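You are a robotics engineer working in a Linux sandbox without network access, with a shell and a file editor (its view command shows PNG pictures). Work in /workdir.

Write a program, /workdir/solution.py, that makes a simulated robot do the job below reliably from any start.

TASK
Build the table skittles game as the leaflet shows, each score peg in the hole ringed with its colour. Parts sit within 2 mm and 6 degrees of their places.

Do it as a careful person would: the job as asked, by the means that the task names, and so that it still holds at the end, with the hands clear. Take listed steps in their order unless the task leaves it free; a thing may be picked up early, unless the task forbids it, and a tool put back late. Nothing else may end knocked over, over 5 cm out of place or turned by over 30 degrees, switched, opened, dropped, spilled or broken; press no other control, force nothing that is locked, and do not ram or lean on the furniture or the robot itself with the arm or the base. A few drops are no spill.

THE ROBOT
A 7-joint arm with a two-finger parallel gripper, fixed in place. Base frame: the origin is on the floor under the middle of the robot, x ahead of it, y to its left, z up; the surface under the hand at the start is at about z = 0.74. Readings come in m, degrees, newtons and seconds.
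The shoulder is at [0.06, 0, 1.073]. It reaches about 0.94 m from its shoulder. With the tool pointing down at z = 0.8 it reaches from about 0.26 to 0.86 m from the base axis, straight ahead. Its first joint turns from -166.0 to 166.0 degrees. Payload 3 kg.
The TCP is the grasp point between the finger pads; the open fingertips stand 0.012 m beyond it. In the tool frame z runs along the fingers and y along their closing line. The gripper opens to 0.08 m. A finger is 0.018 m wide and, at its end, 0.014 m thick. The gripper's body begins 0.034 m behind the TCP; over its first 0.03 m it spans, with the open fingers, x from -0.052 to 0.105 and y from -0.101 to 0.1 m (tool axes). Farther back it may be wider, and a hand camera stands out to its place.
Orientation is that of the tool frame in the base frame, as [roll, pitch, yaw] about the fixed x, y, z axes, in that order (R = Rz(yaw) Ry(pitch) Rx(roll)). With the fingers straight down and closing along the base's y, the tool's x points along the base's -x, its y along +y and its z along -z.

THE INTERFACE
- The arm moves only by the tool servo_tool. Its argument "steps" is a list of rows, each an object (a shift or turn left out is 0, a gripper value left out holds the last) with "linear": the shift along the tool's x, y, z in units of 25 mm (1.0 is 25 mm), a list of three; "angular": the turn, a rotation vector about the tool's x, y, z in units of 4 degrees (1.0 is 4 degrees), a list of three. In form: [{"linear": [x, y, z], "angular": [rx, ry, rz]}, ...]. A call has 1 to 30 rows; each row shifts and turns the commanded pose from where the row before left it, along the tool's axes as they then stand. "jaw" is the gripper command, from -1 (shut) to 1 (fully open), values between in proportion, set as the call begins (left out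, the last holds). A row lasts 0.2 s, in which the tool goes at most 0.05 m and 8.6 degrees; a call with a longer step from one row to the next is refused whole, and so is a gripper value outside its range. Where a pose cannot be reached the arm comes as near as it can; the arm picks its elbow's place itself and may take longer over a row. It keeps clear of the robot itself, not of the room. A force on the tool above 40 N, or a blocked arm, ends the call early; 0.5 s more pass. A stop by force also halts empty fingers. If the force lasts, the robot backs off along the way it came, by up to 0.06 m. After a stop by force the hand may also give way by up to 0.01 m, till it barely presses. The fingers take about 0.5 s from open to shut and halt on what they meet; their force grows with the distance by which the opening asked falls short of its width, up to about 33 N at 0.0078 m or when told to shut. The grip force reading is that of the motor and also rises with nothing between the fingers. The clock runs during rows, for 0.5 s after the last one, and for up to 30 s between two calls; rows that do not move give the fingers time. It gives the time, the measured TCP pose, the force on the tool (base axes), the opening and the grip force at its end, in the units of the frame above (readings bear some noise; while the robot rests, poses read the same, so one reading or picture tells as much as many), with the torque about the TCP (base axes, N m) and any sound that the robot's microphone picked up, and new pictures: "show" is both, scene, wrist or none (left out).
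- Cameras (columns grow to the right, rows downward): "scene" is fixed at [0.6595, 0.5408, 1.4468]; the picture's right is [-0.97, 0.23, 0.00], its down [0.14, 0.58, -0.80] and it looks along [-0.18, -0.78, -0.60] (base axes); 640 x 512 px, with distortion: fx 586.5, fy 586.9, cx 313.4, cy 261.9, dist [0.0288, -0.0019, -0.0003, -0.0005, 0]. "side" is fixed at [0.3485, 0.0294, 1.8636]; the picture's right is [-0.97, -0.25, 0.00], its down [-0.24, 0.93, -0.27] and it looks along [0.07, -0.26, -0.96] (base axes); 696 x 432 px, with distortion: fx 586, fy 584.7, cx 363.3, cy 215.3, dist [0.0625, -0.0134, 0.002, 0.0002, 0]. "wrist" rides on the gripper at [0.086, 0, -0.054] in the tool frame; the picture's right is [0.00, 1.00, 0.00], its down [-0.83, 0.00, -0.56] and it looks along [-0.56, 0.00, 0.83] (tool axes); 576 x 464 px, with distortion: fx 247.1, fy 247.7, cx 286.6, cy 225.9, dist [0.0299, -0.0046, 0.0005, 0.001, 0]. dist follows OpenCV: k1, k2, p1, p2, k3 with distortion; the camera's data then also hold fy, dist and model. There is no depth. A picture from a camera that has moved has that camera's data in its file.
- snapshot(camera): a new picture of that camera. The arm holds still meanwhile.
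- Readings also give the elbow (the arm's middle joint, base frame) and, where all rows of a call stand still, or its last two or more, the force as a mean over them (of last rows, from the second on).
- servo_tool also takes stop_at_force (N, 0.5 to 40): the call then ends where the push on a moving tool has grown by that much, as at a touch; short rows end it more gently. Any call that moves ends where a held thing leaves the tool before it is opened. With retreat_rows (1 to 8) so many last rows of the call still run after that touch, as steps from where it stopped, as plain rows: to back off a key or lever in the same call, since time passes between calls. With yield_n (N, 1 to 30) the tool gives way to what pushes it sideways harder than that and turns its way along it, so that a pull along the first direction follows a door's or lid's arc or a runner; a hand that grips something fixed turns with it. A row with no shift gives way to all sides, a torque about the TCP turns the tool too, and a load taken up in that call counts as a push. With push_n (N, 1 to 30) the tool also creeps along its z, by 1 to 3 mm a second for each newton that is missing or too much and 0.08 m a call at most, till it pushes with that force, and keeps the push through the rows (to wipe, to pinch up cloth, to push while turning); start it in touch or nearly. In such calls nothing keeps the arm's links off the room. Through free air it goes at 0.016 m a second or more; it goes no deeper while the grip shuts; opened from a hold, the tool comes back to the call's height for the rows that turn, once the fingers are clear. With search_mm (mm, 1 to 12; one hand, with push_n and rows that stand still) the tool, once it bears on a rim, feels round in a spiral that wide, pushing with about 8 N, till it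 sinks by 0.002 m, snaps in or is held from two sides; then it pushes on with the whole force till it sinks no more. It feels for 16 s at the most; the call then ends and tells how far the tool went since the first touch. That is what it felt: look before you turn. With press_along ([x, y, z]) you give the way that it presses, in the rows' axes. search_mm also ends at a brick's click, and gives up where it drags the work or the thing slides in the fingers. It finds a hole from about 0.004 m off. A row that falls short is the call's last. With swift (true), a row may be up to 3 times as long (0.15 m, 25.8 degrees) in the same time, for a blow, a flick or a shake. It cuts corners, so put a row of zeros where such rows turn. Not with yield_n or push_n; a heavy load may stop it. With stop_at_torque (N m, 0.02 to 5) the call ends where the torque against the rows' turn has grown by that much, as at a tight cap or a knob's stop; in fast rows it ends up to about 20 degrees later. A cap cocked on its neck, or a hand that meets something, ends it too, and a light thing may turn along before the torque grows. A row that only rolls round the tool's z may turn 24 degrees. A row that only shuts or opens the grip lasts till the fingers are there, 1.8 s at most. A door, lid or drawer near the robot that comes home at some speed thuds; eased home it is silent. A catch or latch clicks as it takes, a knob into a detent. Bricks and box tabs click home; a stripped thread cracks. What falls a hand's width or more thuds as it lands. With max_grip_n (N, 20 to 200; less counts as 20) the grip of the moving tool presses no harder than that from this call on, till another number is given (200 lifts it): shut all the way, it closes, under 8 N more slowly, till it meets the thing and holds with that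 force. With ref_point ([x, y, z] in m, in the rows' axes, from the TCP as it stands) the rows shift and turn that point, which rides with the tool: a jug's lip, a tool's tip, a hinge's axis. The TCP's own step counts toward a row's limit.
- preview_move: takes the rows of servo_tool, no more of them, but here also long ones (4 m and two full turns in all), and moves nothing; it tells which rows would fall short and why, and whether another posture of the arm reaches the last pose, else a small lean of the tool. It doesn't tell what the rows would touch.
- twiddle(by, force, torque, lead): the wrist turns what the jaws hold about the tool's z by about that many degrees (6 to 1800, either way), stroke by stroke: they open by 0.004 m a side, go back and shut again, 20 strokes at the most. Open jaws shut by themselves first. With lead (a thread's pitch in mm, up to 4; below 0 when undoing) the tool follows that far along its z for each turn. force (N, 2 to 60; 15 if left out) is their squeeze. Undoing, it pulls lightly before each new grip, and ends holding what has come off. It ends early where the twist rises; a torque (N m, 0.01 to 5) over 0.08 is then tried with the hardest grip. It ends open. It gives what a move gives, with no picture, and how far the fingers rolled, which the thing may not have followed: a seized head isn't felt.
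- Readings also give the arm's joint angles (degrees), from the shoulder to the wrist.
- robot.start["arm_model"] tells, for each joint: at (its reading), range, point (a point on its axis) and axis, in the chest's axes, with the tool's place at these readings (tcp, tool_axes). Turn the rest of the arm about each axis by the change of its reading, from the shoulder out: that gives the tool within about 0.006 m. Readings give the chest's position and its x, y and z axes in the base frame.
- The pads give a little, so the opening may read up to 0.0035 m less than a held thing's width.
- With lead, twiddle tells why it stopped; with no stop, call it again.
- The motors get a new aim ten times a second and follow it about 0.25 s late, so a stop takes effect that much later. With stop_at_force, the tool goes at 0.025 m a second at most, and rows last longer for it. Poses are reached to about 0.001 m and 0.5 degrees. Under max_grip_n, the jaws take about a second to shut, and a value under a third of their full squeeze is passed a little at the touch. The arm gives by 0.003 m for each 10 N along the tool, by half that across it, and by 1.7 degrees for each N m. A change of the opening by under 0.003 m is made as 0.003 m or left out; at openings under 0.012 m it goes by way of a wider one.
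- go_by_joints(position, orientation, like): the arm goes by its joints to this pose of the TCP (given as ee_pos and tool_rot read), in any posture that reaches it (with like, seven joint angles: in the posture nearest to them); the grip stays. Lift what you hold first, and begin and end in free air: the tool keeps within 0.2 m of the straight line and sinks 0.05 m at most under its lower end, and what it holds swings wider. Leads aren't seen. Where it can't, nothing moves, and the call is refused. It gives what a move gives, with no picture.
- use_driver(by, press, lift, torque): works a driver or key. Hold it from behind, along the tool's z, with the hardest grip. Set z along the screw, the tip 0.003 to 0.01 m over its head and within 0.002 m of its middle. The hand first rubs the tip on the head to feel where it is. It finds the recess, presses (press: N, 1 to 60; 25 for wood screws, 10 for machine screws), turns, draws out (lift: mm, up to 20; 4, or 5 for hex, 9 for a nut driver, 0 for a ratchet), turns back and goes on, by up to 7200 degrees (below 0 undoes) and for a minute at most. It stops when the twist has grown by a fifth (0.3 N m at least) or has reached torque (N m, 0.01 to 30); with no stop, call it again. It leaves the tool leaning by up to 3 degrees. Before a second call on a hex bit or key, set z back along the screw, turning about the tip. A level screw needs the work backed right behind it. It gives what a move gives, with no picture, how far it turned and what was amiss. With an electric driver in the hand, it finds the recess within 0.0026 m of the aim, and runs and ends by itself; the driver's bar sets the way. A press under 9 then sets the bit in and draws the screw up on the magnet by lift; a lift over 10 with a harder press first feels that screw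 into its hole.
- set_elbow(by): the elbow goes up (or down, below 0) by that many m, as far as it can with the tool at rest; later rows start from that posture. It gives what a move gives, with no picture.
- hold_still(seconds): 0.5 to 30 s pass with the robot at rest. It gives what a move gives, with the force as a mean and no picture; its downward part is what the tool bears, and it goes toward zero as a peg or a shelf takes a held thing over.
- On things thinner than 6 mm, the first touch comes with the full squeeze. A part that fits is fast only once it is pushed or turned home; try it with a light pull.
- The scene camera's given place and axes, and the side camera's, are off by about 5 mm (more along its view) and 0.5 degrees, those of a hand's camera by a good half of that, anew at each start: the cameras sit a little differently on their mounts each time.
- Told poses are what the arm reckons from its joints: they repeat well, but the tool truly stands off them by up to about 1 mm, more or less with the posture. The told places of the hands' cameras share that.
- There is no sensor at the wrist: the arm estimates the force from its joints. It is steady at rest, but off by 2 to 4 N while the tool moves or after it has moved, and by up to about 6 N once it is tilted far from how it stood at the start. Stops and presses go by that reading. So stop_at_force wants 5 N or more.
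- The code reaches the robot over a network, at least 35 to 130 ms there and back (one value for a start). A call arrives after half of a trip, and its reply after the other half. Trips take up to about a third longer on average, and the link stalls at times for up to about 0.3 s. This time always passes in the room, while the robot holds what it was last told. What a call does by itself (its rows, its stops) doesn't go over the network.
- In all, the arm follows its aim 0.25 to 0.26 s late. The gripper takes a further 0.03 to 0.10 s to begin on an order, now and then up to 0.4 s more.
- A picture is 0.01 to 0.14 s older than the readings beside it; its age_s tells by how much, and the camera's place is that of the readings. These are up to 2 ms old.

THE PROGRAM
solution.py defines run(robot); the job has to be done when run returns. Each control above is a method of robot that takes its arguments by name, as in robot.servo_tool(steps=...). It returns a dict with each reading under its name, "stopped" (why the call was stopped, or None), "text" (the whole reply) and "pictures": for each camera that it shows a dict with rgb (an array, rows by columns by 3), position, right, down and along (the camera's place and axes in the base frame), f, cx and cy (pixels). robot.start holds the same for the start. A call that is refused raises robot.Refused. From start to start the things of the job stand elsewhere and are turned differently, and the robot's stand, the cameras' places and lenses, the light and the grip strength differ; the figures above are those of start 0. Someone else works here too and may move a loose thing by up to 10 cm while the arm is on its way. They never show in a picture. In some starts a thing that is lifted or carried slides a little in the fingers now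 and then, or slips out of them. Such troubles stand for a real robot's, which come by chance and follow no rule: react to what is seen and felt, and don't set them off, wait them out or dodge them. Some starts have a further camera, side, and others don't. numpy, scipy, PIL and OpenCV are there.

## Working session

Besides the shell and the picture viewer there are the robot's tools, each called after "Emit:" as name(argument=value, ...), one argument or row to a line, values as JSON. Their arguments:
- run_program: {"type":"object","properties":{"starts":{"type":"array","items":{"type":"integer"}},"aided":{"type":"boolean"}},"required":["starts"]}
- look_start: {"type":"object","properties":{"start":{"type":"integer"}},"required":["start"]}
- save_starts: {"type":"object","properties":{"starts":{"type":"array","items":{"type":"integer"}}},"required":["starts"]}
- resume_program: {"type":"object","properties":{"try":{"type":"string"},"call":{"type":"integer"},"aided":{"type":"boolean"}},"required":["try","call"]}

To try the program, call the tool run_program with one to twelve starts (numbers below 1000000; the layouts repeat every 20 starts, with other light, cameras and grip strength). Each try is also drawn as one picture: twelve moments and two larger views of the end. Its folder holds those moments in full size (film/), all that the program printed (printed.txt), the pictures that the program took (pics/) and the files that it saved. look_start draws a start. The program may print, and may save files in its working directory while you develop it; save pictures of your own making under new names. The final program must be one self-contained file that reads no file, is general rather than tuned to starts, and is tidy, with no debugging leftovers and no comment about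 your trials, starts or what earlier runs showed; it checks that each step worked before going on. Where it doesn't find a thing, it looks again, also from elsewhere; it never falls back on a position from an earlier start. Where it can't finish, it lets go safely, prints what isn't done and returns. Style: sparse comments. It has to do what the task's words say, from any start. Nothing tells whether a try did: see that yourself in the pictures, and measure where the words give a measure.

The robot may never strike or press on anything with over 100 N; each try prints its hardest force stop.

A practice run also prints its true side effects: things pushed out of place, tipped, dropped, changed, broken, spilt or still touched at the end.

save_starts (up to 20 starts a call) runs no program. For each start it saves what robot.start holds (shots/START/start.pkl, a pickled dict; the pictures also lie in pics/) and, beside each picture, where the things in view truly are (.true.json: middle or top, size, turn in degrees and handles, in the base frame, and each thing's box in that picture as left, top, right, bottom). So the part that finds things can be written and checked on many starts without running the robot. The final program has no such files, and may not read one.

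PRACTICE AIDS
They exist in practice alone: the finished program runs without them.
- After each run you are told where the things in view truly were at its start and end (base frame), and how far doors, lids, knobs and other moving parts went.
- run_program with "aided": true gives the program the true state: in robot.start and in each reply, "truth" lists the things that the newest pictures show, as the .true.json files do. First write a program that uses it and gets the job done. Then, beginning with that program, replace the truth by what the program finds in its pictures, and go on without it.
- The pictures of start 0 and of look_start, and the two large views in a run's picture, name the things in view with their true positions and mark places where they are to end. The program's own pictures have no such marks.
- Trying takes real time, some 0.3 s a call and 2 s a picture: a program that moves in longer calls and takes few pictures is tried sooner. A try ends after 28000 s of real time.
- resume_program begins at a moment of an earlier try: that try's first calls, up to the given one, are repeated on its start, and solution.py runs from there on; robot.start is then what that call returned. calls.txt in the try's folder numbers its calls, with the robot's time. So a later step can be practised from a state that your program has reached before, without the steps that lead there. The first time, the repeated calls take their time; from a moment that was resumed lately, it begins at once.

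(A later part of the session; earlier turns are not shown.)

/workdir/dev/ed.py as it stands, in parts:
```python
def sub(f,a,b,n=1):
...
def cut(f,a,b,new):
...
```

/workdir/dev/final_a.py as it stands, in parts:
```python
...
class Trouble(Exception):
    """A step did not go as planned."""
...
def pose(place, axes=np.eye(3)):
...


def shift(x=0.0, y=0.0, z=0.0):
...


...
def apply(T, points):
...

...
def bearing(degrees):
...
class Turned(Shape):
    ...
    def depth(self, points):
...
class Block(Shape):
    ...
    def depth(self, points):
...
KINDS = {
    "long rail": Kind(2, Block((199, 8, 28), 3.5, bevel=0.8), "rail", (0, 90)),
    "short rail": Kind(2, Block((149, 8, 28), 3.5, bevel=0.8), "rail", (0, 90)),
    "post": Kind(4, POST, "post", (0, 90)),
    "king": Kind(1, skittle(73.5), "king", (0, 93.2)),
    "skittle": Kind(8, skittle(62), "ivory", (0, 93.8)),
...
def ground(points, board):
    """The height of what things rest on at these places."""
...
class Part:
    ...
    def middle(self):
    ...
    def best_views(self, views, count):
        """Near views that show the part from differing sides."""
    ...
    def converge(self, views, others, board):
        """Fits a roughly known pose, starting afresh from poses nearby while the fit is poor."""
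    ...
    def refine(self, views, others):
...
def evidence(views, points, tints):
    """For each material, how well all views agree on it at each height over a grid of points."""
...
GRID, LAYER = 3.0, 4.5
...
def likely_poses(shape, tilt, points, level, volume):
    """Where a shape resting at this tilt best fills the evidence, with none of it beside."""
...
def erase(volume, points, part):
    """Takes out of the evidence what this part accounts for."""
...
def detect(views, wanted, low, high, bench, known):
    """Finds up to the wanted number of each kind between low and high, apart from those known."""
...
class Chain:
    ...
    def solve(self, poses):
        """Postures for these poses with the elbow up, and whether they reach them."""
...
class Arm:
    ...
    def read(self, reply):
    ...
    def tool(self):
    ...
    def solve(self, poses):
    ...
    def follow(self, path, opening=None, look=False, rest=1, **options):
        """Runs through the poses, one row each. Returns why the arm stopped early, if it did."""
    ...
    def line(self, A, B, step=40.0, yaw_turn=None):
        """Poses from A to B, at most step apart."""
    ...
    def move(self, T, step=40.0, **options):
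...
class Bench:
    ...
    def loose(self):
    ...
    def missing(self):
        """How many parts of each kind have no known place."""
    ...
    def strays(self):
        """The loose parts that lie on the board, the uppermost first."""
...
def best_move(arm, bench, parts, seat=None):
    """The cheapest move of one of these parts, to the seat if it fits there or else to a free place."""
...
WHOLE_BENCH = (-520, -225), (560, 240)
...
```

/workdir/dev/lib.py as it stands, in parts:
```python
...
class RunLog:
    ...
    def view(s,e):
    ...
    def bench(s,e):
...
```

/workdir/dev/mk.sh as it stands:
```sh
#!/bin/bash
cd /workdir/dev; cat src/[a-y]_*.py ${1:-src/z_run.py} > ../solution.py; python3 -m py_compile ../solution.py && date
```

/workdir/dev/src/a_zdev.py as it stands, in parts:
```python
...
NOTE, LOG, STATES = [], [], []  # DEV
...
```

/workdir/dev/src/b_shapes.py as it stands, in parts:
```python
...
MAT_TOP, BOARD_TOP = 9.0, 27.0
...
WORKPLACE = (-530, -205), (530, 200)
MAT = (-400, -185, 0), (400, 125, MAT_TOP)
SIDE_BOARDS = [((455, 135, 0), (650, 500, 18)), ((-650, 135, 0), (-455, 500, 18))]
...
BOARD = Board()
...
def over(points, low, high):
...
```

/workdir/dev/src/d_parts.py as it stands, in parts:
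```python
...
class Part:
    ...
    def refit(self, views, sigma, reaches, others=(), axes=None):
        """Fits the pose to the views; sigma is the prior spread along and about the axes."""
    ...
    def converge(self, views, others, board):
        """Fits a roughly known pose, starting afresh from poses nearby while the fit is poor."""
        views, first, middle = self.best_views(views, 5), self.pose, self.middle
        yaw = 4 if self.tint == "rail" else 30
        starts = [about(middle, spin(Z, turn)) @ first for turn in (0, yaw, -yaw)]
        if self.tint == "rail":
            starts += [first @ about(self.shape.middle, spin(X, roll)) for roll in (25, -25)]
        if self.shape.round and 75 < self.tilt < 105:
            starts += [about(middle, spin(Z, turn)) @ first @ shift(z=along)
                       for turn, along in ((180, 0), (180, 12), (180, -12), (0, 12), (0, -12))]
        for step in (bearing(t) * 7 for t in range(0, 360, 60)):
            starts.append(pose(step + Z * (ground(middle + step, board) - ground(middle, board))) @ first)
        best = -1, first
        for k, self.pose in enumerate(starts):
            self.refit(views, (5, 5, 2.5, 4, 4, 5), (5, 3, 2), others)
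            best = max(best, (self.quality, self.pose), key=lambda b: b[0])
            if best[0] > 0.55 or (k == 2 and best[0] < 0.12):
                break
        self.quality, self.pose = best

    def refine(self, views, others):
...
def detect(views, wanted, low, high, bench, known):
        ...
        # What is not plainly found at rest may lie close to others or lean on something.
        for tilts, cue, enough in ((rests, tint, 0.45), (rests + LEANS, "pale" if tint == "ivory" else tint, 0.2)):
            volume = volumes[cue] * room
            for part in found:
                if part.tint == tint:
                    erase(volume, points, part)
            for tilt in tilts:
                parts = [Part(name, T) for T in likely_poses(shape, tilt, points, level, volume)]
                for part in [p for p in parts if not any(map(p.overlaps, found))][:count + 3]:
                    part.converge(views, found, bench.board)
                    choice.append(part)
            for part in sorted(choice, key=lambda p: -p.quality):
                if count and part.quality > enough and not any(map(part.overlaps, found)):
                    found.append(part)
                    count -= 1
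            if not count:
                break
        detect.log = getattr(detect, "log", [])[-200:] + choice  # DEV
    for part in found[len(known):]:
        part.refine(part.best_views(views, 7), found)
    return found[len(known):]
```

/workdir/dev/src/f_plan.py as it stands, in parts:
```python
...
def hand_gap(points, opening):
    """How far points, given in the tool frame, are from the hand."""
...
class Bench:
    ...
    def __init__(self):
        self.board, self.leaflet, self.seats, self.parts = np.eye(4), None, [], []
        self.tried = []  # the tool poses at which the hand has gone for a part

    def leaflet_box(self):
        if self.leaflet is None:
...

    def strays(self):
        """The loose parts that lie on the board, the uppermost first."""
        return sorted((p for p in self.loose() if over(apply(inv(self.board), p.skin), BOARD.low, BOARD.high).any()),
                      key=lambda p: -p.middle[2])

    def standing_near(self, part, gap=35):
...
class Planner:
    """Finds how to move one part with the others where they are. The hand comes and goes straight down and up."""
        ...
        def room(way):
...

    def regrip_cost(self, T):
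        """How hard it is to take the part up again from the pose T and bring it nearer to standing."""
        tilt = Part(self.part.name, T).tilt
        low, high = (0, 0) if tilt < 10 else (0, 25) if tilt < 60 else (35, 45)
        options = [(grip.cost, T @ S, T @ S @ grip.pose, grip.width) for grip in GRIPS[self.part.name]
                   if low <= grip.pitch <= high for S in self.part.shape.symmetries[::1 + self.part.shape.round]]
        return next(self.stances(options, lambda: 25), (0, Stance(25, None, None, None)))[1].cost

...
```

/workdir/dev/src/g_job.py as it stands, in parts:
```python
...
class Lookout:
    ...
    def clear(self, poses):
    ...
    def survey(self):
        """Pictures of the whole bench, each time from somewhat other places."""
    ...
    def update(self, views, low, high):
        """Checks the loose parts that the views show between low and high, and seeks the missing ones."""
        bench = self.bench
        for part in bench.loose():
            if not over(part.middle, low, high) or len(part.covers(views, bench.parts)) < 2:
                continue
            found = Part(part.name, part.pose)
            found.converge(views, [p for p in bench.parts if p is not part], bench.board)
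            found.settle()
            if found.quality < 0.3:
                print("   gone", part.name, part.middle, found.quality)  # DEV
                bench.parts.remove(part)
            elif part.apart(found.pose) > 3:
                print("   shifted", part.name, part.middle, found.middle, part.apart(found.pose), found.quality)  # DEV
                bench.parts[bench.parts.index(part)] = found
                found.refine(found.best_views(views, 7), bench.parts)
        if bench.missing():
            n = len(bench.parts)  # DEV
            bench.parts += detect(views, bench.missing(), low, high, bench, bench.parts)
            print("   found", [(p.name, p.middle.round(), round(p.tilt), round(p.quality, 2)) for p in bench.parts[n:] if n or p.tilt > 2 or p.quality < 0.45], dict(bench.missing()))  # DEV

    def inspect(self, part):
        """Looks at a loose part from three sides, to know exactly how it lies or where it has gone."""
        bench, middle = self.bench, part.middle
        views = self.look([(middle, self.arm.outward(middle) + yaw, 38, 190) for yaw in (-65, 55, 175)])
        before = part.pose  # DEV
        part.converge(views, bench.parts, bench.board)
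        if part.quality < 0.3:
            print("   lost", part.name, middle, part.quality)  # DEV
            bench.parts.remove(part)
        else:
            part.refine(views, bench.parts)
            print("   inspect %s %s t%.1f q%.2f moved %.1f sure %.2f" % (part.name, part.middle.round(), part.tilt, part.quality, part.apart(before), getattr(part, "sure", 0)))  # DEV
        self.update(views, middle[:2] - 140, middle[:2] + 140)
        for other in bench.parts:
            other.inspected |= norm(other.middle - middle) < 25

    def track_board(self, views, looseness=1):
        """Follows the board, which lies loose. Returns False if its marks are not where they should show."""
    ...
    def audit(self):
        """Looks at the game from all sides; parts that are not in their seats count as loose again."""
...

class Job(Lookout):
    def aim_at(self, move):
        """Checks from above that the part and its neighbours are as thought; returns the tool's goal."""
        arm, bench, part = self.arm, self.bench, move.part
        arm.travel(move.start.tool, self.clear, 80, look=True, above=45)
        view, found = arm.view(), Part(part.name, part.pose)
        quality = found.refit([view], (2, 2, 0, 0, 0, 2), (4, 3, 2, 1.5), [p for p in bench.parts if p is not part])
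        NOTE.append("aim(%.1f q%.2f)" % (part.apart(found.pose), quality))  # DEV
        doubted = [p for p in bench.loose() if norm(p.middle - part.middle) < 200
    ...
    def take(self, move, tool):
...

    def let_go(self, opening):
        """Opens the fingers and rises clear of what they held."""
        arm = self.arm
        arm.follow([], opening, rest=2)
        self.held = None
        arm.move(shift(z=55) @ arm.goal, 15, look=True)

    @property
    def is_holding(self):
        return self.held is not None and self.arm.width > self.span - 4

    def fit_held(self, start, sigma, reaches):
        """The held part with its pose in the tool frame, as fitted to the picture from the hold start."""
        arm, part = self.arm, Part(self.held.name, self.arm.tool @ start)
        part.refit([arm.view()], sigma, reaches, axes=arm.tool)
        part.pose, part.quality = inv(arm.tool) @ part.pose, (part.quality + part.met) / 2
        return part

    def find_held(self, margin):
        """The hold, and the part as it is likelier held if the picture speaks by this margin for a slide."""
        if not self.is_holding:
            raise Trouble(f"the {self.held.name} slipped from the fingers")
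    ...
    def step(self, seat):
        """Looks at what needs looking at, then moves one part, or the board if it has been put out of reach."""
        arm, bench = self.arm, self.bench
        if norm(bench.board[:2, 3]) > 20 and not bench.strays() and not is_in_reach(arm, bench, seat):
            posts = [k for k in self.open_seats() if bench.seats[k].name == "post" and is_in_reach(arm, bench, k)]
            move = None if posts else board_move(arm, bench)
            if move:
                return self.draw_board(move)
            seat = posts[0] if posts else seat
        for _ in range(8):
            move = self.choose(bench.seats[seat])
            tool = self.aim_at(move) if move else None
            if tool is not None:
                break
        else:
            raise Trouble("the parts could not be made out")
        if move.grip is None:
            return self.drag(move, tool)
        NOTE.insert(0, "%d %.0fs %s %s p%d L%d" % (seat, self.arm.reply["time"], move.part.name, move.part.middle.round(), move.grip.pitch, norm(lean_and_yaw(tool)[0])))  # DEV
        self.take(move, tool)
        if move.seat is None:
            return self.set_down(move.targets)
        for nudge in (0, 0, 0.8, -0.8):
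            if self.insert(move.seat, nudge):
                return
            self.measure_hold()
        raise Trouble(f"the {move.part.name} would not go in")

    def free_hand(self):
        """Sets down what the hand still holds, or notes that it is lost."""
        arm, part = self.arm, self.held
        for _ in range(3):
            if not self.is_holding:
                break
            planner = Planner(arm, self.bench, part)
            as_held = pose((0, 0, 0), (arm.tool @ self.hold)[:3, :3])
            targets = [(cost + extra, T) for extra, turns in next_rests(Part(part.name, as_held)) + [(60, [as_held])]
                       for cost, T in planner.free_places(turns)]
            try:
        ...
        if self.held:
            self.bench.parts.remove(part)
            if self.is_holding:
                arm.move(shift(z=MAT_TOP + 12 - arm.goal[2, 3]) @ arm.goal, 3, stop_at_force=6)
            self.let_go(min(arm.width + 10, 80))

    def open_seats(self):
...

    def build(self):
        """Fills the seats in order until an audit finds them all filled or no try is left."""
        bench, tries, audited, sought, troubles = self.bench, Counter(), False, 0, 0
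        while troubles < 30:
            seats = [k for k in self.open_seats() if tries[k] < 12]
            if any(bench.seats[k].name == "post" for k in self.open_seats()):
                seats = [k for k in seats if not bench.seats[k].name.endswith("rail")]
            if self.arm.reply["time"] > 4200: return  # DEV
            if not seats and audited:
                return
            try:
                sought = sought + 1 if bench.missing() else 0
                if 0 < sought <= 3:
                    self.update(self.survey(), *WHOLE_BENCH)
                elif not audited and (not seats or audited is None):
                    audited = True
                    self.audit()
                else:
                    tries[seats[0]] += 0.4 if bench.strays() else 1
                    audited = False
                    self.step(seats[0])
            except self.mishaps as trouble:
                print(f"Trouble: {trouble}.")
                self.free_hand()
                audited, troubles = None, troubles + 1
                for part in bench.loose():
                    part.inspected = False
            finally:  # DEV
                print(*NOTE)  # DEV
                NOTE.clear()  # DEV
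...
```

View /workdir/v/s62.png

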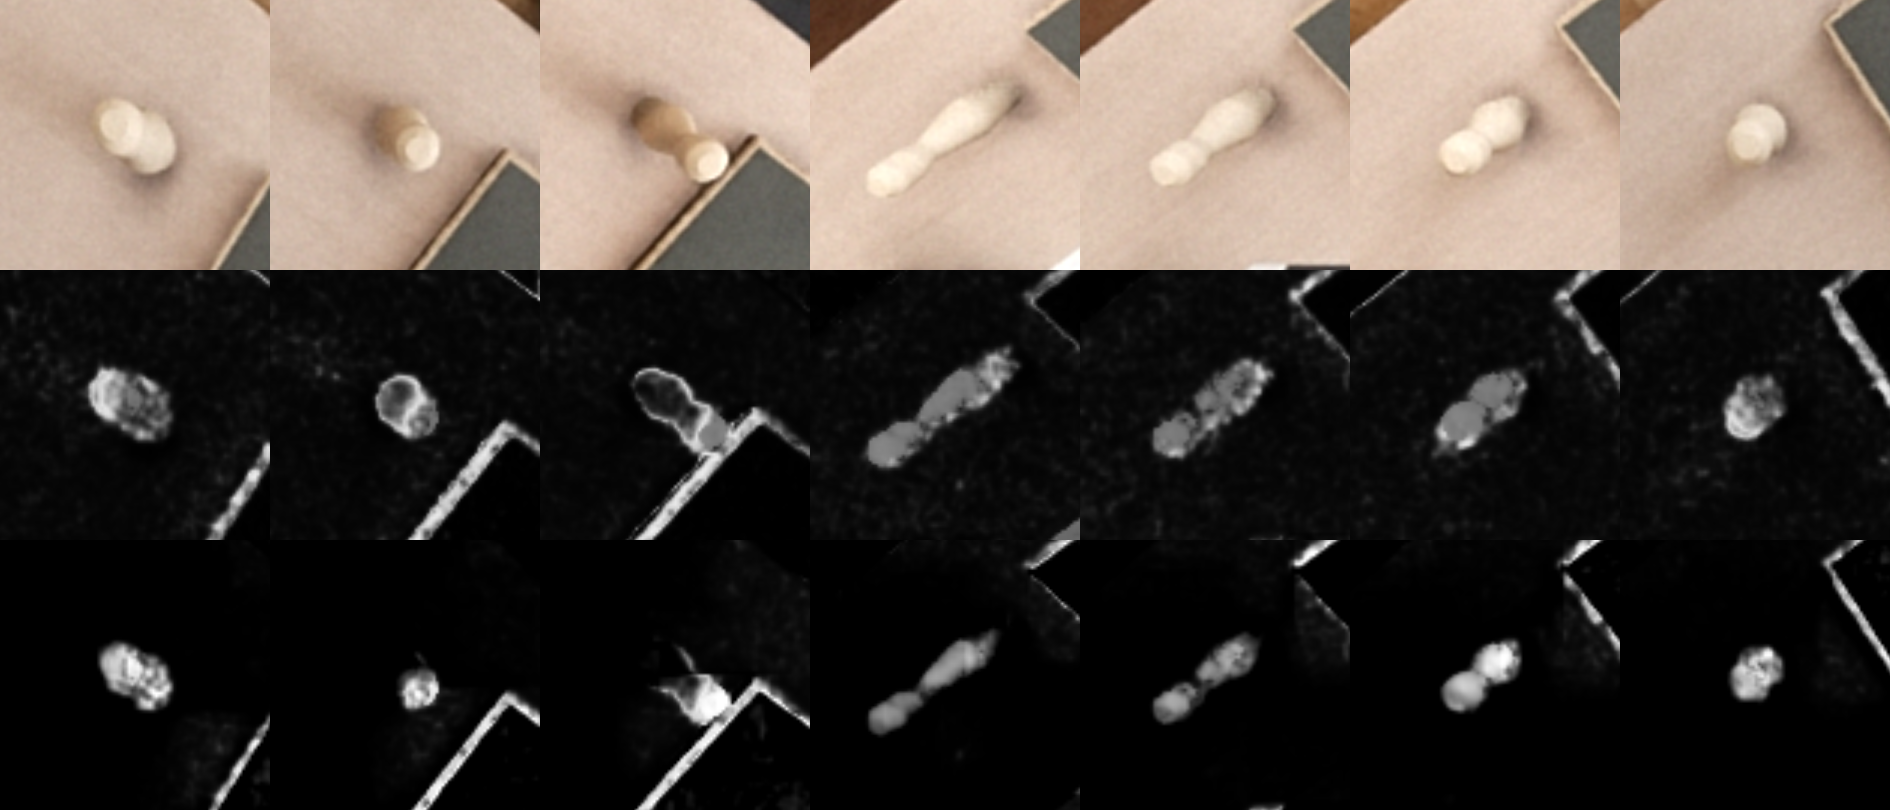

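```bash
cd /workdir; nproc; ls runs | wc -l; ls runs/*/log.pkl | cut -d/ -f2 | tr '\n' ' '; cat > /tmp/t2.py <<'E'
exec(open('/workdir/dev/lib.py').read())
import multiprocessing as mp
cv2.setNumThreads(1)
def work(run):
    try: R=RunLog(run)
    except Exception as e: return []
    out=[];L=R.log;k=0
    while k<len(L):
        if L[k]['who'][1]!='inspect' or L[k]['lighting'] is None: k+=1;continue
        g=[L[k]];k+=1
        while k<len(L) and len(g)<3 and L[k]['who'][1]=='inspect' and len(L[k]['parts'])==len(g[0]['parts']) and all(np.allclose(a[1],b[1]) for a,b in zip(L[k]['parts'],g[0]['parts'])): g.append(L[k]);k+=1
        try:
            vs=[R.view(e) for e in g];b=R.bench(g[0])
        except Exception as e: continue
        def off(p): return sum(norm(np.cross(p.middle-v.eye,v.camera[:3,2])) for v in vs)
        p=min(b.loose(),key=off)
        p.converge(vs,b.parts,b.board);q1,m1=p.quality,p.met
        p.refine(vs,b.parts)
        sk=p.skin;sink=(ground(sk,b.board)-sk[:,2]).max()
        pen=max([o.shape.depth(apply(inv(o.pose),sk)).max() for o in b.parts if o is not p and o.seat is not None]+[-9])
        out.append((run,g[0]['call'],p.name,p.middle.round(),round(p.tilt),q1,m1,p.quality,p.met,sink,pen,len(g),p in b.strays()))
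    return out
if __name__=='__main__':
    runs=[f.split('/')[-2] for f in sorted(glob.glob('/workdir/runs/*/log.pkl')) if int(f.split('/')[-2][:3])>=24]
    with mp.Pool(4) as P: res=sum(P.map(work,runs,1),[])
    pickle.dump(res,open('/tmp/insp.pkl','wb'));print(len(res))
E
time timeout 570 python3 /tmp/t2.py
```

```text
2
109
003_start0 004_start0 006_start0 010_start0 011_start0 012_start0 014_start0 015_start20 016_start22 016_start23 016_start24 016_start25 016_start26 016_start28 017_start21 017_start27 017_start29 017_start30 017_start32 017_start34 017_start35 017_start36 017_start37 017_start38 017_start39 017_start46 025_start21 025_start29 025_start32 025_start35 025_start36 025_start39 028_start29 029_start31 029_start33 029_start41 029_start42 029_start43 029_start44 029_start45 029_start47 029_start48 029_start49 029_start50 030_start45 032_start45 033_start40 033_start43 033_start45 033_start51 033_start52 033_start53 033_start54 033_start55 033_start56 033_start57 033_start58 033_start59 034_start33 034_start53 035_start52 035_start53 035_start57 036_start60 036_start61 036_start62 036_start63 036_start64 036_start65 036_start66 036_start67 036_start68 036_start69 036_start70 036_start71 491
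real	1m46.343s
user	3m19.784s
sys	0m7.022s
```

```bash
cd /workdir; cat > /tmp/t3.py <<'E'
import pickle,numpy as np
r=pickle.load(open('/tmp/insp.pkl','rb'))
for x in sorted(r,key=lambda x:x[5]):
    if x[5]<0.52 or x[9]>2 or x[10]>2 or x[8]<0.55: print(x[0],x[1],x[2],x[3],x[4],'q%.2f m%.2f | q%.2f m%.2f sink%.1f pen%.1f'%x[5:11],x[11],'STRAY' if x[12] else '')
E
python3 /tmp/t3.py
```

```text
033_start51 529 red peg [255. -50.  15.] 90 q0.00 m0.01 | q0.00 m0.00 sink0.0 pen-9.0 3 
025_start39 209 post [-449.   65.   11.] 90 q0.00 m0.01 | q0.00 m0.03 sink0.0 pen-9.0 3 
025_start29 175 post [-438.   78.   11.] 90 q0.00 m0.03 | q0.00 m0.07 sink0.0 pen-9.0 3 
036_start61 431 short rail [-258.   36.   19.] 43 q0.01 m0.12 | q0.01 m0.13 sink12.9 pen-9.0 3 
033_start51 492 red peg [258. -78.  34.] 0 q0.01 m0.11 | q0.02 m0.13 sink0.0 pen-9.0 3 
025_start29 230 post [-504.   57.   11.] 90 q0.03 m0.11 | q0.02 m0.31 sink0.0 pen-9.0 3 
036_start61 481 short rail [360. -20.  84.] 88 q0.03 m0.12 | q0.04 m0.13 sink0.5 pen-9.0 3 
025_start29 333 post [-503.   59.    8.] 90 q0.04 m0.11 | q0.02 m0.26 sink3.0 pen-9.0 3 
025_start29 283 post [-494.   55.    8.] 90 q0.05 m0.10 | q0.04 m0.39 sink2.7 pen-9.0 3 
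025_start29 358 post [-507.   58.   15.] 90 q0.06 m0.13 | q0.04 m0.23 sink-4.1 pen-9.0 3 
036_start62 68 skittle [-128.   66.   22.] 79 q0.06 m0.17 | q0.06 m0.22 sink18.1 pen-9.0 3 STRAY
025_start29 212 post [-492.   54.    9.] 90 q0.06 m0.09 | q0.04 m0.36 sink2.3 pen-9.0 3 
025_start29 258 post [-494.   55.    8.] 90 q0.06 m0.09 | q0.04 m0.38 sink2.6 pen-9.0 3 
025_start29 308 post [-490.   56.    8.] 90 q0.06 m0.10 | q0.04 m0.38 sink2.8 pen-9.0 3 
036_start62 78 skittle [ 4. 49. 58.] 29 q0.09 m0.14 | q0.09 m0.18 sink-0.7 pen-9.0 3 STRAY
036_start62 85 skittle [-78. -52.  50.] 65 q0.10 m0.15 | q0.10 m0.20 sink-2.8 pen-9.0 3 STRAY
036_start62 92 skittle [ 60. -73.  48.] 65 q0.12 m0.11 | q0.12 m0.17 sink-1.3 pen-9.0 3 STRAY
029_start45 585 top [-54. -37.  38.] 118 q0.12 m0.25 | q0.13 m0.25 sink5.6 pen-9.0 3 STRAY
036_start62 51 skittle [-100. -103.   37.] 50 q0.13 m0.16 | q0.13 m0.25 sink15.2 pen-9.0 3 STRAY
032_start45 216 skittle [34. 17. 36.] 94 q0.19 m0.20 | q0.20 m0.28 sink0.0 pen-9.0 3 STRAY
028_start29 45 post [-228.   69.   30.] 122 q0.19 m0.15 | q0.17 m0.26 sink1.7 pen-9.0 3 
036_start62 161 skittle [ 91. -90.  33.] 94 q0.21 m0.18 | q0.22 m0.33 sink3.1 pen-9.0 3 STRAY
030_start45 13 skittle [ 6. 39. 50.] 64 q0.21 m0.29 | q0.20 m0.29 sink-2.4 pen-1.0 3 STRAY
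036_start66 666 skittle [  3. -99.  36.] 94 q0.26 m0.33 | q0.26 m0.33 sink0.0 pen-1.5 3 STRAY
036_start66 657 skittle [ 33. -64.  30.] 94 q0.27 m0.29 | q0.27 m0.33 sink6.3 pen-6.4 3 STRAY
036_start66 675 skittle [ 52. -62.  32.] 94 q0.32 m0.37 | q0.32 m0.39 sink4.3 pen-7.4 3 STRAY
036_start66 586 skittle [ 48. -65.  33.] 94 q0.32 m0.21 | q0.30 m0.40 sink3.5 pen8.4 3 STRAY
029_start44 582 top [296. 117.  35.] 0 q0.40 m0.53 | q0.40 m0.77 sink0.0 pen-9.0 3 
036_start62 485 skittle [ 439. -167.   31.] 0 q0.40 m0.27 | q0.41 m0.90 sink0.0 pen-9.0 3 
036_start62 394 skittle [431.  20.  31.] 0 q0.41 m0.44 | q0.41 m0.87 sink0.0 pen-9.0 3 
029_start44 593 top [296. 117.  35.] 0 q0.42 m0.60 | q0.42 m0.80 sink0.0 pen-9.0 3 
033_start54 530 skittle [380. -80.  40.] 0 q0.43 m0.87 | q0.43 m0.86 sink0.0 pen-9.0 3 
025_start35 50 post [-341.  -27.   33.] 0 q0.45 m0.40 | q0.54 m0.83 sink0.0 pen-9.0 3 
033_start54 433 skittle [ 425. -195.   31.] 0 q0.46 m0.78 | q0.46 m0.88 sink0.0 pen-9.0 3 
029_start45 529 top [274.  96.  27.] 49 q0.46 m0.32 | q0.47 m0.80 sink0.0 pen-9.0 3 
033_start45 544 top [274.  96.  27.] 49 q0.48 m0.37 | q0.46 m0.77 sink0.0 pen-9.0 3 
033_start52 645 skittle [555. -48.  22.] 62 q0.48 m0.47 | q0.68 m0.87 sink-0.6 pen-9.0 3 
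036_start62 530 skittle [ 176. -162.   40.] 0 q0.49 m0.29 | q0.49 m0.97 sink0.0 pen-9.0 3 
036_start61 703 skittle [ 388. -179.   40.] 0 q0.49 m0.30 | q0.48 m0.80 sink0.0 pen-9.0 3 
029_start45 570 top [-50. -11.  40.] 118 q0.51 m0.61 | q0.51 m0.73 sink2.8 pen4.3 3 STRAY
025_start36 235 long rail [-146. -116.   24.] 4 q0.53 m0.57 | q0.54 m0.69 sink4.9 pen-9.0 3 
036_start69 301 short rail [-416.  -33.    4.] 90 q0.61 m0.79 | q0.63 m0.81 sink9.0 pen-9.0 3 
033_start59 681 skittle [48. 25. 56.] 5 q0.62 m0.81 | q0.62 m0.80 sink2.6 pen-9.0 3 STRAY
032_start45 15 skittle [ 29. -83.  54.] 32 q0.63 m0.86 | q0.63 m0.86 sink2.8 pen0.2 3 STRAY
030_start45 54 skittle [ 6. 47. 40.] 75 q0.68 m0.84 | q0.69 m0.85 sink2.7 pen1.0 3 STRAY
029_start49 290 short rail [-416.  -33.    5.] 84 q0.68 m0.84 | q0.70 m0.87 sink2.1 pen-9.0 3 
032_start45 38 skittle [ 54. -64.  47.] 58 q0.69 m0.86 | q0.69 m0.86 sink3.2 pen-0.1 3 STRAY
028_start29 213 short rail [-416.  -33.    4.] 90 q0.70 m0.78 | q0.71 m0.80 sink9.0 pen-9.0 3 
025_start29 195 short rail [-416.  -32.    4.] 90 q0.75 m0.88 | q0.75 m0.88 sink9.0 pen-9.0 3 
```

```bash
cd /workdir; cat > /tmp/t4.py <<'E'
exec(open('/workdir/dev/lib.py').read())
R=RunLog('036_start62')
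L=R.log
e1=[e for e in L if e['lighting'] is not None][0]
# survey groups
groups=[];prev=None
for e in L:
    if e['who'][1]=='survey':
        if prev!='survey' or len(groups[-1])>=16: groups.append([])
        groups[-1].append(e)
    prev=e['who'][1]
print([(g[0]['call'],len(g)) for g in groups])
for g in groups[:5]:
    vs=[R.view(dict(e,frame=e1['frame'],mount=e1['mount'],lighting=e1['lighting'])) for e in g]
    b=R.bench(e1 if g is groups[0] else g[0]);b.parts=[p for p in b.parts if not (p.name=='skittle' and p in b.strays())]
    low,high=WHOLE_BENCH
    x,y=np.meshgrid(np.arange(low[0],high[0],GRID),np.arange(low[1],high[1],GRID));points=np.stack([x,y,0*x],-1)
    V=evidence(vs,points,['ivory','pale']);level=ground(points,b.board)
    for cue in V:
        vol=V[cue].copy()
        for p in b.parts:
            if p.tint=='ivory': erase(vol,points,p)
        c=likely_poses(KINDS['skittle'].shape,0,points,level,vol)
        print(g[0]['call'],cue,len(c),[T[:2,3].round().tolist() for T in c[:12]])
        k=np.unravel_index(norm(points-[440,-167,0],axis=-1).argmin(),x.shape);print('   ev',vol[:14,k[0],k[1]])
    p=Part('skittle',shift(440,-167,0));p.converge(vs,b.parts,b.board);p.refine(p.best_views(vs,7),b.parts);print('  ->',p.quality,p.met)
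E
python3 /tmp/t4.py
```

```text
[(16, 16), (126, 16), (195, 16)]
16 ivory 28 [[551.0, 231.0], [551.0, 168.0], [551.0, 186.0], [467.0, 231.0], [485.0, 231.0], [515.0, 231.0], [35.0, -12.0], [-103.0, -99.0], [-94.0, -21.0], [464.0, 141.0], [101.0, -99.0], [89.0, -12.0]]
   ev [0.   0.   0.   0.   0.   0.02 0.16 0.18 0.22 0.38 0.38 0.36 0.31 0.29]
16 pale 18 [[-103.0, -99.0], [437.0, -168.0], [-166.0, 231.0], [-112.0, 231.0], [-70.0, -99.0], [107.0, -102.0], [-97.0, 231.0], [-193.0, 231.0], [23.0, 75.0], [-214.0, 231.0], [-373.0, 27.0], [-64.0, 231.0]]
   ev [0.02 0.   0.   0.11 0.13 0.34 0.61 0.56 0.6  0.84 0.9  0.95 0.86 0.74]
  -> 0.34333656194879364 0.8170123328660442
126 ivory 22 [[551.0, 231.0], [551.0, 150.0], [524.0, 231.0], [116.0, -63.0], [485.0, 231.0], [467.0, 141.0], [-70.0, -81.0], [-139.0, 231.0], [-85.0, -81.0], [113.0, -9.0], [65.0, -9.0], [50.0, -9.0]]
   ev [0.   0.   0.   0.   0.   0.   0.01 0.09 0.07 0.16 0.22 0.56 0.63 0.42]
126 pale 25 [[-118.0, 231.0], [65.0, -9.0], [116.0, -63.0], [-169.0, 231.0], [86.0, -102.0], [26.0, 12.0], [-22.0, 12.0], [113.0, -6.0], [434.0, -168.0], [-94.0, 231.0], [-145.0, 231.0], [-88.0, -96.0]]
   ev [0.01 0.   0.   0.   0.   0.04 0.2  0.19 0.21 0.28 0.34 0.67 0.91 0.88]
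  -> 0.3391698252580743 0.8576042487425052
195 ivory 34 [[551.0, 231.0], [-115.0, -18.0], [551.0, 150.0], [44.0, -9.0], [551.0, 198.0], [551.0, 174.0], [443.0, -165.0], [110.0, -9.0], [65.0, -9.0], [506.0, 231.0], [-88.0, -78.0], [-142.0, 231.0]]
   ev [0.24 0.27 0.22 0.22 0.18 0.27 0.25 0.21 0.33 0.26 0.38 0.44 0.47 0.44]
195 pale 25 [[44.0, -9.0], [62.0, -9.0], [-211.0, 231.0], [-172.0, 231.0], [113.0, -63.0], [440.0, -168.0], [-124.0, 231.0], [20.0, 12.0], [-115.0, -99.0], [-91.0, -99.0], [41.0, 12.0], [-22.0, 12.0]]
   ev [0.24 0.53 0.69 0.69 0.66 0.73 0.61 0.43 0.27 0.26 0.57 0.68 0.62 0.41]
  -> 0.3528236089259694 0.7971362859258735
```

```bash
cd /workdir; cp -r dev/src dev/src_old10; cat dev/ed.py; cat > /tmp/e1.py <<'E'
exec(open('/workdir/dev/ed.py').read())
sub('d_parts.py','''    @property
    def is_tricky(self):''','''    @property
    def is_plain(self):
        """Whether the last fit showed it beyond doubt."""
        return self.met > 0.52 and self.quality > 0.18

    @property
    def is_tricky(self):''')
sub('d_parts.py','''        best = -1, first
        for k, self.pose in enumerate(starts):
            self.refit(views, (5, 5, 2.5, 4, 4, 5), (5, 3, 2), others)
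            best = max(best, (self.quality, self.pose), key=lambda b: b[0])
            if best[0] > 0.55 or (k == 2 and best[0] < 0.12):
                break
        self.quality, self.pose = best
''','''        best = -1, 0, first
        for k, self.pose in enumerate(starts):
            self.refit(views, (5, 5, 2.5, 4, 4, 5), (5, 3, 2), others)
            best = max(best, (self.quality, self.met, self.pose), key=lambda b: b[0])
            if best[0] > 0.55 or (k == 2 and best[0] < 0.12):
                break
        self.quality, self.met, self.pose = best
''')
sub('d_parts.py','''                for part in [p for p in parts if not any(map(p.overlaps, found))][:count + 3]:
                    part.converge(views, found, bench.board)
                    choice.append(part)
            for part in sorted(choice, key=lambda p: -p.quality):
''','''                parts = [p for p in parts if not any(map(p.overlaps, found))]
                on_board = [p for p in parts if bench.is_on_board(p)]
                for part in [p for p in parts if p not in on_board][:count + 3] + on_board[:count + 3]:
                    part.converge(views, found, bench.board)
                    if part.is_plain or sum(norm(part.middle - place) < 50 for place in bench.blanks) < 2:
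                        choice.append(part)
            for part in sorted(choice, key=lambda p: -p.quality * p.met):
''')
sub('f_plan.py','''        self.tried = []  # the tool poses at which the hand has gone for a part
''','''        self.tried = []  # the tool poses at which the hand has gone for a part
        self.blanks = []  # the places where a close look has not shown the part thought to be there
''')
sub('f_plan.py','''    def strays(self):
        """The loose parts that lie on the board, the uppermost first."""
        return sorted((p for p in self.loose() if over(apply(inv(self.board), p.skin), BOARD.low, BOARD.high).any()),
                      key=lambda p: -p.middle[2])
''','''    def is_on_board(self, part):
        return over(apply(inv(self.board), part.skin), BOARD.low, BOARD.high).any()

    def strays(self):
        """The loose parts that lie on the board, the uppermost first."""
        return sorted(filter(self.is_on_board, self.loose()), key=lambda p: -p.middle[2])
''')
sub('f_plan.py','''    def regrip_cost(self, T):''','''    def way_inward(self, tool, hold, width):
        """Low tool poses that bring the held part away from the table's near edge, as far as there is room."""
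        def is_free(T):
            skin = apply(T @ hold, self.part.shape.skin)
            return self.tree.query(skin)[0].min() > 10 and hand_gap(apply(inv(T), self.things), width) > 8

        lifted, ways = shift(z=MAT_TOP + 7) @ tool, []
        for step in (bearing(t) * 10 for t in (90, 65, 115, 40, 140)):
            way = [pose(step * k) @ lifted for k in range(1, 13) if tool[1, 3] + step[1] * k < INWARD]
            ways.append([lifted, *itertools.takewhile(is_free, way)])
        way = max(ways, key=lambda w: round(w[-1][1, 3] / 10))
        return [lifted, *self.arm.line(lifted, way[-1], 25)] if len(way) > 2 and self.arm.solve(way)[1].all() else []

    def regrip_cost(self, T):''')
sub('b_shapes.py','''MAT = (-400''','''OUTWARD, INWARD = -150, -100  # how near the table's edge a part may be raised, and where it is brought to first
MAT = (-400''')
sub('g_job.py','''            if found.quality < 0.3:
                print("   gone"''','''            if found.quality < 0.3 and not found.is_plain:
                print("   gone"''')
sub('g_job.py','''        if part.quality < 0.3:
            print("   lost", part.name, middle, part.quality)  # DEV
            bench.parts.remove(part)
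        else:
            part.refine(views, bench.parts)
            print(''','''        part.refine(views, bench.parts)
        if not part.is_plain:
            print("   lost", part.name, middle, part.quality, part.met)  # DEV
            bench.parts.remove(part)
            bench.blanks.append(middle)
        else:  # DEV
            print(''')
sub('g_job.py','''            other.inspected |= norm(other.middle - middle) < 25
''','''            other.inspected |= other.is_plain and norm(other.middle - middle) < 25
''')
sub('g_job.py','''        self.take(move, tool)
        if move.seat is None:''','''        self.take(move, tool)
        if tool[1, 3] < OUTWARD:
            self.bring_inward()
        if move.seat is None:''')
sub('g_job.py','''    def let_go(self, opening):''','''    def bring_inward(self):
        """Keeps the held part low till it is over the mat, so that it stays on the table if it should fall."""
        arm = self.arm
        way = Planner(arm, self.bench, self.held).way_inward(arm.goal, self.hold, self.span)
        NOTE.append("IN%s" % ((way[-1] - arm.goal)[:2, 3].round() if way else "-"))  # DEV
        stopped = arm.follow(way, rest=0)
        if stopped:
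            raise Trouble(stopped)

    def let_go(self, opening):''')
sub('g_job.py','''            self.bench.parts.remove(part)
            if self.is_holding:''','''            self.bench.parts.remove(part)
            self.bench.blanks.clear()
            if self.is_holding:''')
sub('g_job.py','''        while troubles < 30:
''','''        while troubles < 30 and self.arm.reply["time"] < PATIENCE:
''')
sub('g_job.py','''            if self.arm.reply["time"] > 4200: return  # DEV
''','')
sub('g_job.py','''                    tries[seats[0]] += 0.4 if bench.strays() else 1
''','''                    at_hand = any(p.name == bench.seats[seats[0]].name for p in bench.loose())
                    tries[seats[0]] += 0.4 if bench.strays() else 1 if at_hand else 4
''')
sub('g_job.py','''                audited, troubles = None, troubles + 1
''','''                audited, troubles, sought = None, troubles + 1, min(sought, 2)
''')
sub('g_job.py','''class Job(Lookout):''','''PATIENCE = 4500  # seconds


class Job(Lookout):''')
E
cd dev/src && python3 /tmp/e1.py && cd .. && ./mk.sh && diff -r src_old10 src | grep -c '^[<>]'
```

```text
def sub(f,a,b,n=1):
    f='/workdir/dev/src/'+f
    s=open(f).read(); assert a in s,(f,a); open(f,'w').write(s.replace(a,b) if n==0 else s.replace(a,b,n))
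def cut(f,a,b,new):
    f='/workdir/dev/src/'+f
    s=open(f).read(); i=s.index(a); j=s.index(b,i) if b else len(s); open(f,'w').write(s[:i]+new+s[j:])
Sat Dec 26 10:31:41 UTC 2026
77
```

```bash
cd /workdir; cat > /tmp/e2.py <<'E'
exec(open('/workdir/dev/ed.py').read())
cut('g_job.py','    def build(self):','            finally:  # DEV','''    def build(self):
        """Fills the seats in order until an audit finds them all filled or no try is left."""
        bench, tries, audited, searches, troubles = self.bench, Counter(), False, 0, 0
        while troubles < 30 and self.arm.reply["time"] < PATIENCE:
            seats = [k for k in self.open_seats() if tries[k] < 12]
            if any(bench.seats[k].name == "post" for k in self.open_seats()):
                seats = [k for k in seats if not bench.seats[k].name.endswith("rail")]
            ready = [k for k in seats if any(p.name == bench.seats[k].name for p in bench.loose())]
            searches = searches if bench.missing() else 0
            try:
                if bench.missing() and searches < (3 if ready[:1] == seats[:1] else 6):
                    searches += 1
                    self.update(self.survey(), *WHOLE_BENCH)
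                elif not audited and (not ready or audited is None):
                    audited = True
                    self.audit()
                elif ready:
                    tries[ready[0]] += 0.4 if bench.strays() else 1
                    audited = False
                    self.step(ready[0])
                else:
                    return
            except self.mishaps as trouble:
                print(f"Trouble: {trouble}.")
                self.free_hand()
                audited, troubles = None, troubles + 1
                for part in bench.loose():
                    part.inspected = False
''')
E
python3 /tmp/e2.py; dev/mk.sh
cat > /tmp/t5.py <<'E'
exec(open('/workdir/dev/lib.py').read())
def groups_of(R):
    groups=[];prev=None
    for e in R.log:
        if e['who'][1]=='survey':
            if prev!='survey' or len(groups[-1])>=16: groups.append([])
            groups[-1].append(e)
        prev=e['who'][1]
    return groups
for run in sys.argv[1:]:
    R=RunLog(run);e1=[e for e in R.log if e['lighting'] is not None][0];G=groups_of(R)
    for g in G[:4]:
        vs=[R.view(dict(e,frame=e1['frame'],mount=e1['mount'],lighting=e1['lighting'])) for e in g]
        b=R.bench(e1 if g is G[0] else g[0])
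        if g is G[0]: b.parts=[]
        t=time.process_time();f=detect(vs,b.missing(),*WHOLE_BENCH,b,b.parts)
        print(run,g[0]['call'],len(f),'%.0fs'%(time.process_time()-t),[(p.name,p.middle.round().tolist(),round(p.tilt),round(p.quality,2),round(p.met,2)) for p in f if len(f)<3 or p.quality<.5 or p.met<.65],flush=True)
E
(python3 /tmp/t5.py 036_start62 036_start60 & python3 /tmp/t5.py 036_start66 036_start61; wait) 2>&1 | sed 's/np.float64//g'
```

```text
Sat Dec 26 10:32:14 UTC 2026
036_start66 17 20 35s [('top', [426.0, -134.0, 18.0], 49, (0.49), (0.76))]
036_start66 454 1 10s [('skittle', [215.0, -119.0, 18.0], 94, (0.79), (0.99))]
036_start62 16 20 68s [('skittle', [195.0, -113.0, 40.0], 0, (0.47), (0.98)), ('skittle', [369.0, -36.0, 40.0], 0, (0.48), (0.94)), ('skittle', [385.0, 63.0, 40.0], 0, (0.46), (0.92)), ('skittle', [176.0, -163.0, 40.0], 0, (0.4), (0.94)), ('skittle', [396.0, 111.0, 40.0], 0, (0.46), (0.85)), ('skittle', [431.0, 20.0, 31.0], 0, (0.43), (0.81)), ('skittle', [439.0, -167.0, 31.0], 0, (0.33), (0.8))]
036_start66 543 1 33s [('skittle', [18.0, -100.0, 36.0], 94, (0.34), (0.44))]
036_start62 126 1 34s [('skittle', [440.0, -167.0, 31.0], 0, (0.33), (0.84))]
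036_start62 195 1 27s [('skittle', [440.0, -167.0, 31.0], 0, (0.35), (0.8))]
036_start61 17 20 52s [('skittle', [341.0, -180.0, 40.0], 0, (0.47), (0.89)), ('skittle', [388.0, -179.0, 40.0], 0, (0.44), (0.73))]
036_start61 67 1 13s [('post', [-361.0, -55.0, 33.0], 0, (0.6), (0.91))]
036_start61 312 1 6s [('short rail', [-369.0, -14.0, 27.0], 9, (0.82), (0.95))]
036_start61 372 1 4s [('short rail', [-311.0, -6.0, 22.0], 41, (0.65), (0.94))]
036_start60 17 20 26s []
036_start60 108 1 3s [('post', [-384.0, 79.0, 20.0], 90, (0.74), (0.93))]
```

```bash
cd /workdir; cat dev/x_resume.py; cat > /tmp/t6.py <<'E'
exec(open('/workdir/dev/lib.py').read())
for n in range(60,72):
    R=RunLog('036_start%d'%n);e1=[e for e in R.log if e['lighting'] is not None and e['parts']][0];b=R.bench(e1);a=R.arm()
    for p in b.parts:
        if p.middle[1]<-150:
            seat=[s for s in b.seats if s.name==p.name][0]
            m=best_move(a,b,[p],seat)
            if not m: print(n,p.name,p.middle.round(),'no move');continue
            t=time.process_time();w=Planner(a,b,p).way_inward(m.start.tool,inv(m.grip.pose),m.grip.width)
            print(n,p.name,p.middle.round(),m.start.tool[:3,3].round(),len(w),w[-1][:3,3].round() if w else None,'%.1fs'%(time.process_time()-t))
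E
timeout 560 python3 /tmp/t6.py
```

```text
exec(open('/workdir/dev/x_restore.py').read())
def run(robot):
    r, c, last = open('/workdir/dev/resume.txt').read().split()
    job = restore(robot, r, int(c))
    job.open_seats = lambda f=job.open_seats: [k for k in f() if k <= int(last)]
    job.audit(); job.build()
    print("-" * 1100, "time", job.arm.reply["time"], job.open_seats())
60 long rail [-270. -150.   26.] [-270. -150.   33.] 0 None 0.0s
61 long rail [-270. -151.   28.] [-270. -151.   35.] 0 None 0.0s
61 skittle [ 341. -180.   40.] [ 341. -180.   63.] 5 [ 341. -100.   79.] 0.1s
61 skittle [ 388. -179.   40.] [ 388. -179.   63.] 6 [ 480. -102.   79.] 0.1s
62 long rail [-270. -151.   26.] [-270. -151.   33.] 0 None 0.0s
62 post [-100. -184.   33.] [-100. -184.   45.] 5 [ -31. -127.   61.] 0.1s
62 skittle [ 176. -163.   40.] [ 176. -163.   63.] 4 [ 122. -118.   79.] 0.1s
63 long rail [-314. -179.   23.] [-378. -185.   30.] 0 None 0.0s
64 post [-306. -185.   33.] [-306. -185.   45.] 0 None 0.0s
64 skittle [ 172. -182.   40.] [ 172. -182.   63.] 5 [ 172. -102.   79.] 0.1s
65 long rail [-270. -151.   26.] [-270. -151.   33.] 0 None 0.0s
65 skittle [ 232. -155.   40.] [ 232. -155.   63.] 2 [ 223. -137.   79.] 0.1s
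65 skittle [ 142. -182.   40.] [ 142. -182.   63.] 5 [ 142. -102.   79.] 0.1s
66 long rail [-270. -151.   25.] [-270. -151.   32.] 0 None 0.1s
66 skittle [ 350. -164.   40.] [ 350. -164.   63.] 4 [ 321. -101.   79.] 0.1s
66 skittle [ 272. -195.   31.] [ 272. -195.   54.] 5 [ 272. -105.   70.] 0.1s
66 skittle [  31. -194.   31.] [  31. -194.   54.] 4 [  31. -124.   70.] 0.1s
67 long rail [-270. -151.   26.] [-270. -151.   33.] 0 None 0.1s
67 skittle [ 223. -158.   40.] [ 223. -158.   63.] 4 [ 248. -103.   79.] 0.1s
68 long rail [-270. -150.   26.] [-270. -150.   33.] 0 None 0.0s
68 skittle [ 300. -157.   40.] [ 300. -157.   63.] 4 [ 325. -102.   79.] 0.1s
68 skittle [ 345. -175.   40.] [ 345. -175.   63.] 5 [ 379. -103.   79.] 0.1s
68 top [ 254. -157.   35.] [ 254. -157.   54.] 4 [ 279. -102.   70.] 0.1s
69 long rail [-270. -150.   26.] [-270. -150.   33.] 0 None 0.0s
69 king [ 122. -180.   46.] [ 122. -180.   74.] 6 [ 214. -102.   90.] 0.1s
69 skittle [ 189. -177.   40.] [ 189. -177.   63.] 5 [ 222. -105.   79.] 0.1s
70 long rail [-357. -166.   23.] [-357. -166.   30.] 0 None 0.1s
70 skittle [  88. -179.   40.] [  88. -179.   63.] 6 [ 180. -102.   79.] 0.1s
70 skittle [   7. -181.   40.] [   7. -181.   63.] 4 [   7. -121.   79.] 0.1s
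70 skittle [ 368. -177.   40.] [ 368. -177.   63.] 5 [ 402. -105.   79.] 0.1s
71 long rail [-270. -151.   26.] [-270. -151.   33.] 0 None 0.0s
71 skittle [ 177. -165.   40.] [ 177. -165.   63.] 5 [ 253. -100.   79.] 0.1s
71 skittle [ 448. -180.   31.] [ 448. -180.   54.] 4 [ 448. -110.   70.] 0.1s
```

```bash
cd /workdir; cat > /tmp/e3.py <<'E'
exec(open('/workdir/dev/ed.py').read())
sub('g_job.py','if tool[1, 3] < OUTWARD:','if move.part.shape.round and tool[1, 3] < OUTWARD:')
sub('g_job.py','"""Keeps the held part low till it is over the mat, so that it stays on the table if it should fall."""','"""Keeps a part that can roll low till it is well away from the table\'s edge."""')
sub('b_shapes.py','OUTWARD, INWARD = -150, -100  # how near the table\'s edge a part may be raised, and where it is brought to first','OUTWARD, INWARD = -150, -100  # values of y that count as near the table\'s edge, and as well away from it')
E
python3 /tmp/e3.py; python3 dev/final.py; dev/mk.sh
```

```text
unused ['_', 'run']
undefined []
self attrs never set []
2082 lines; long: []
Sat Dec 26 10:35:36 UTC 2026
```

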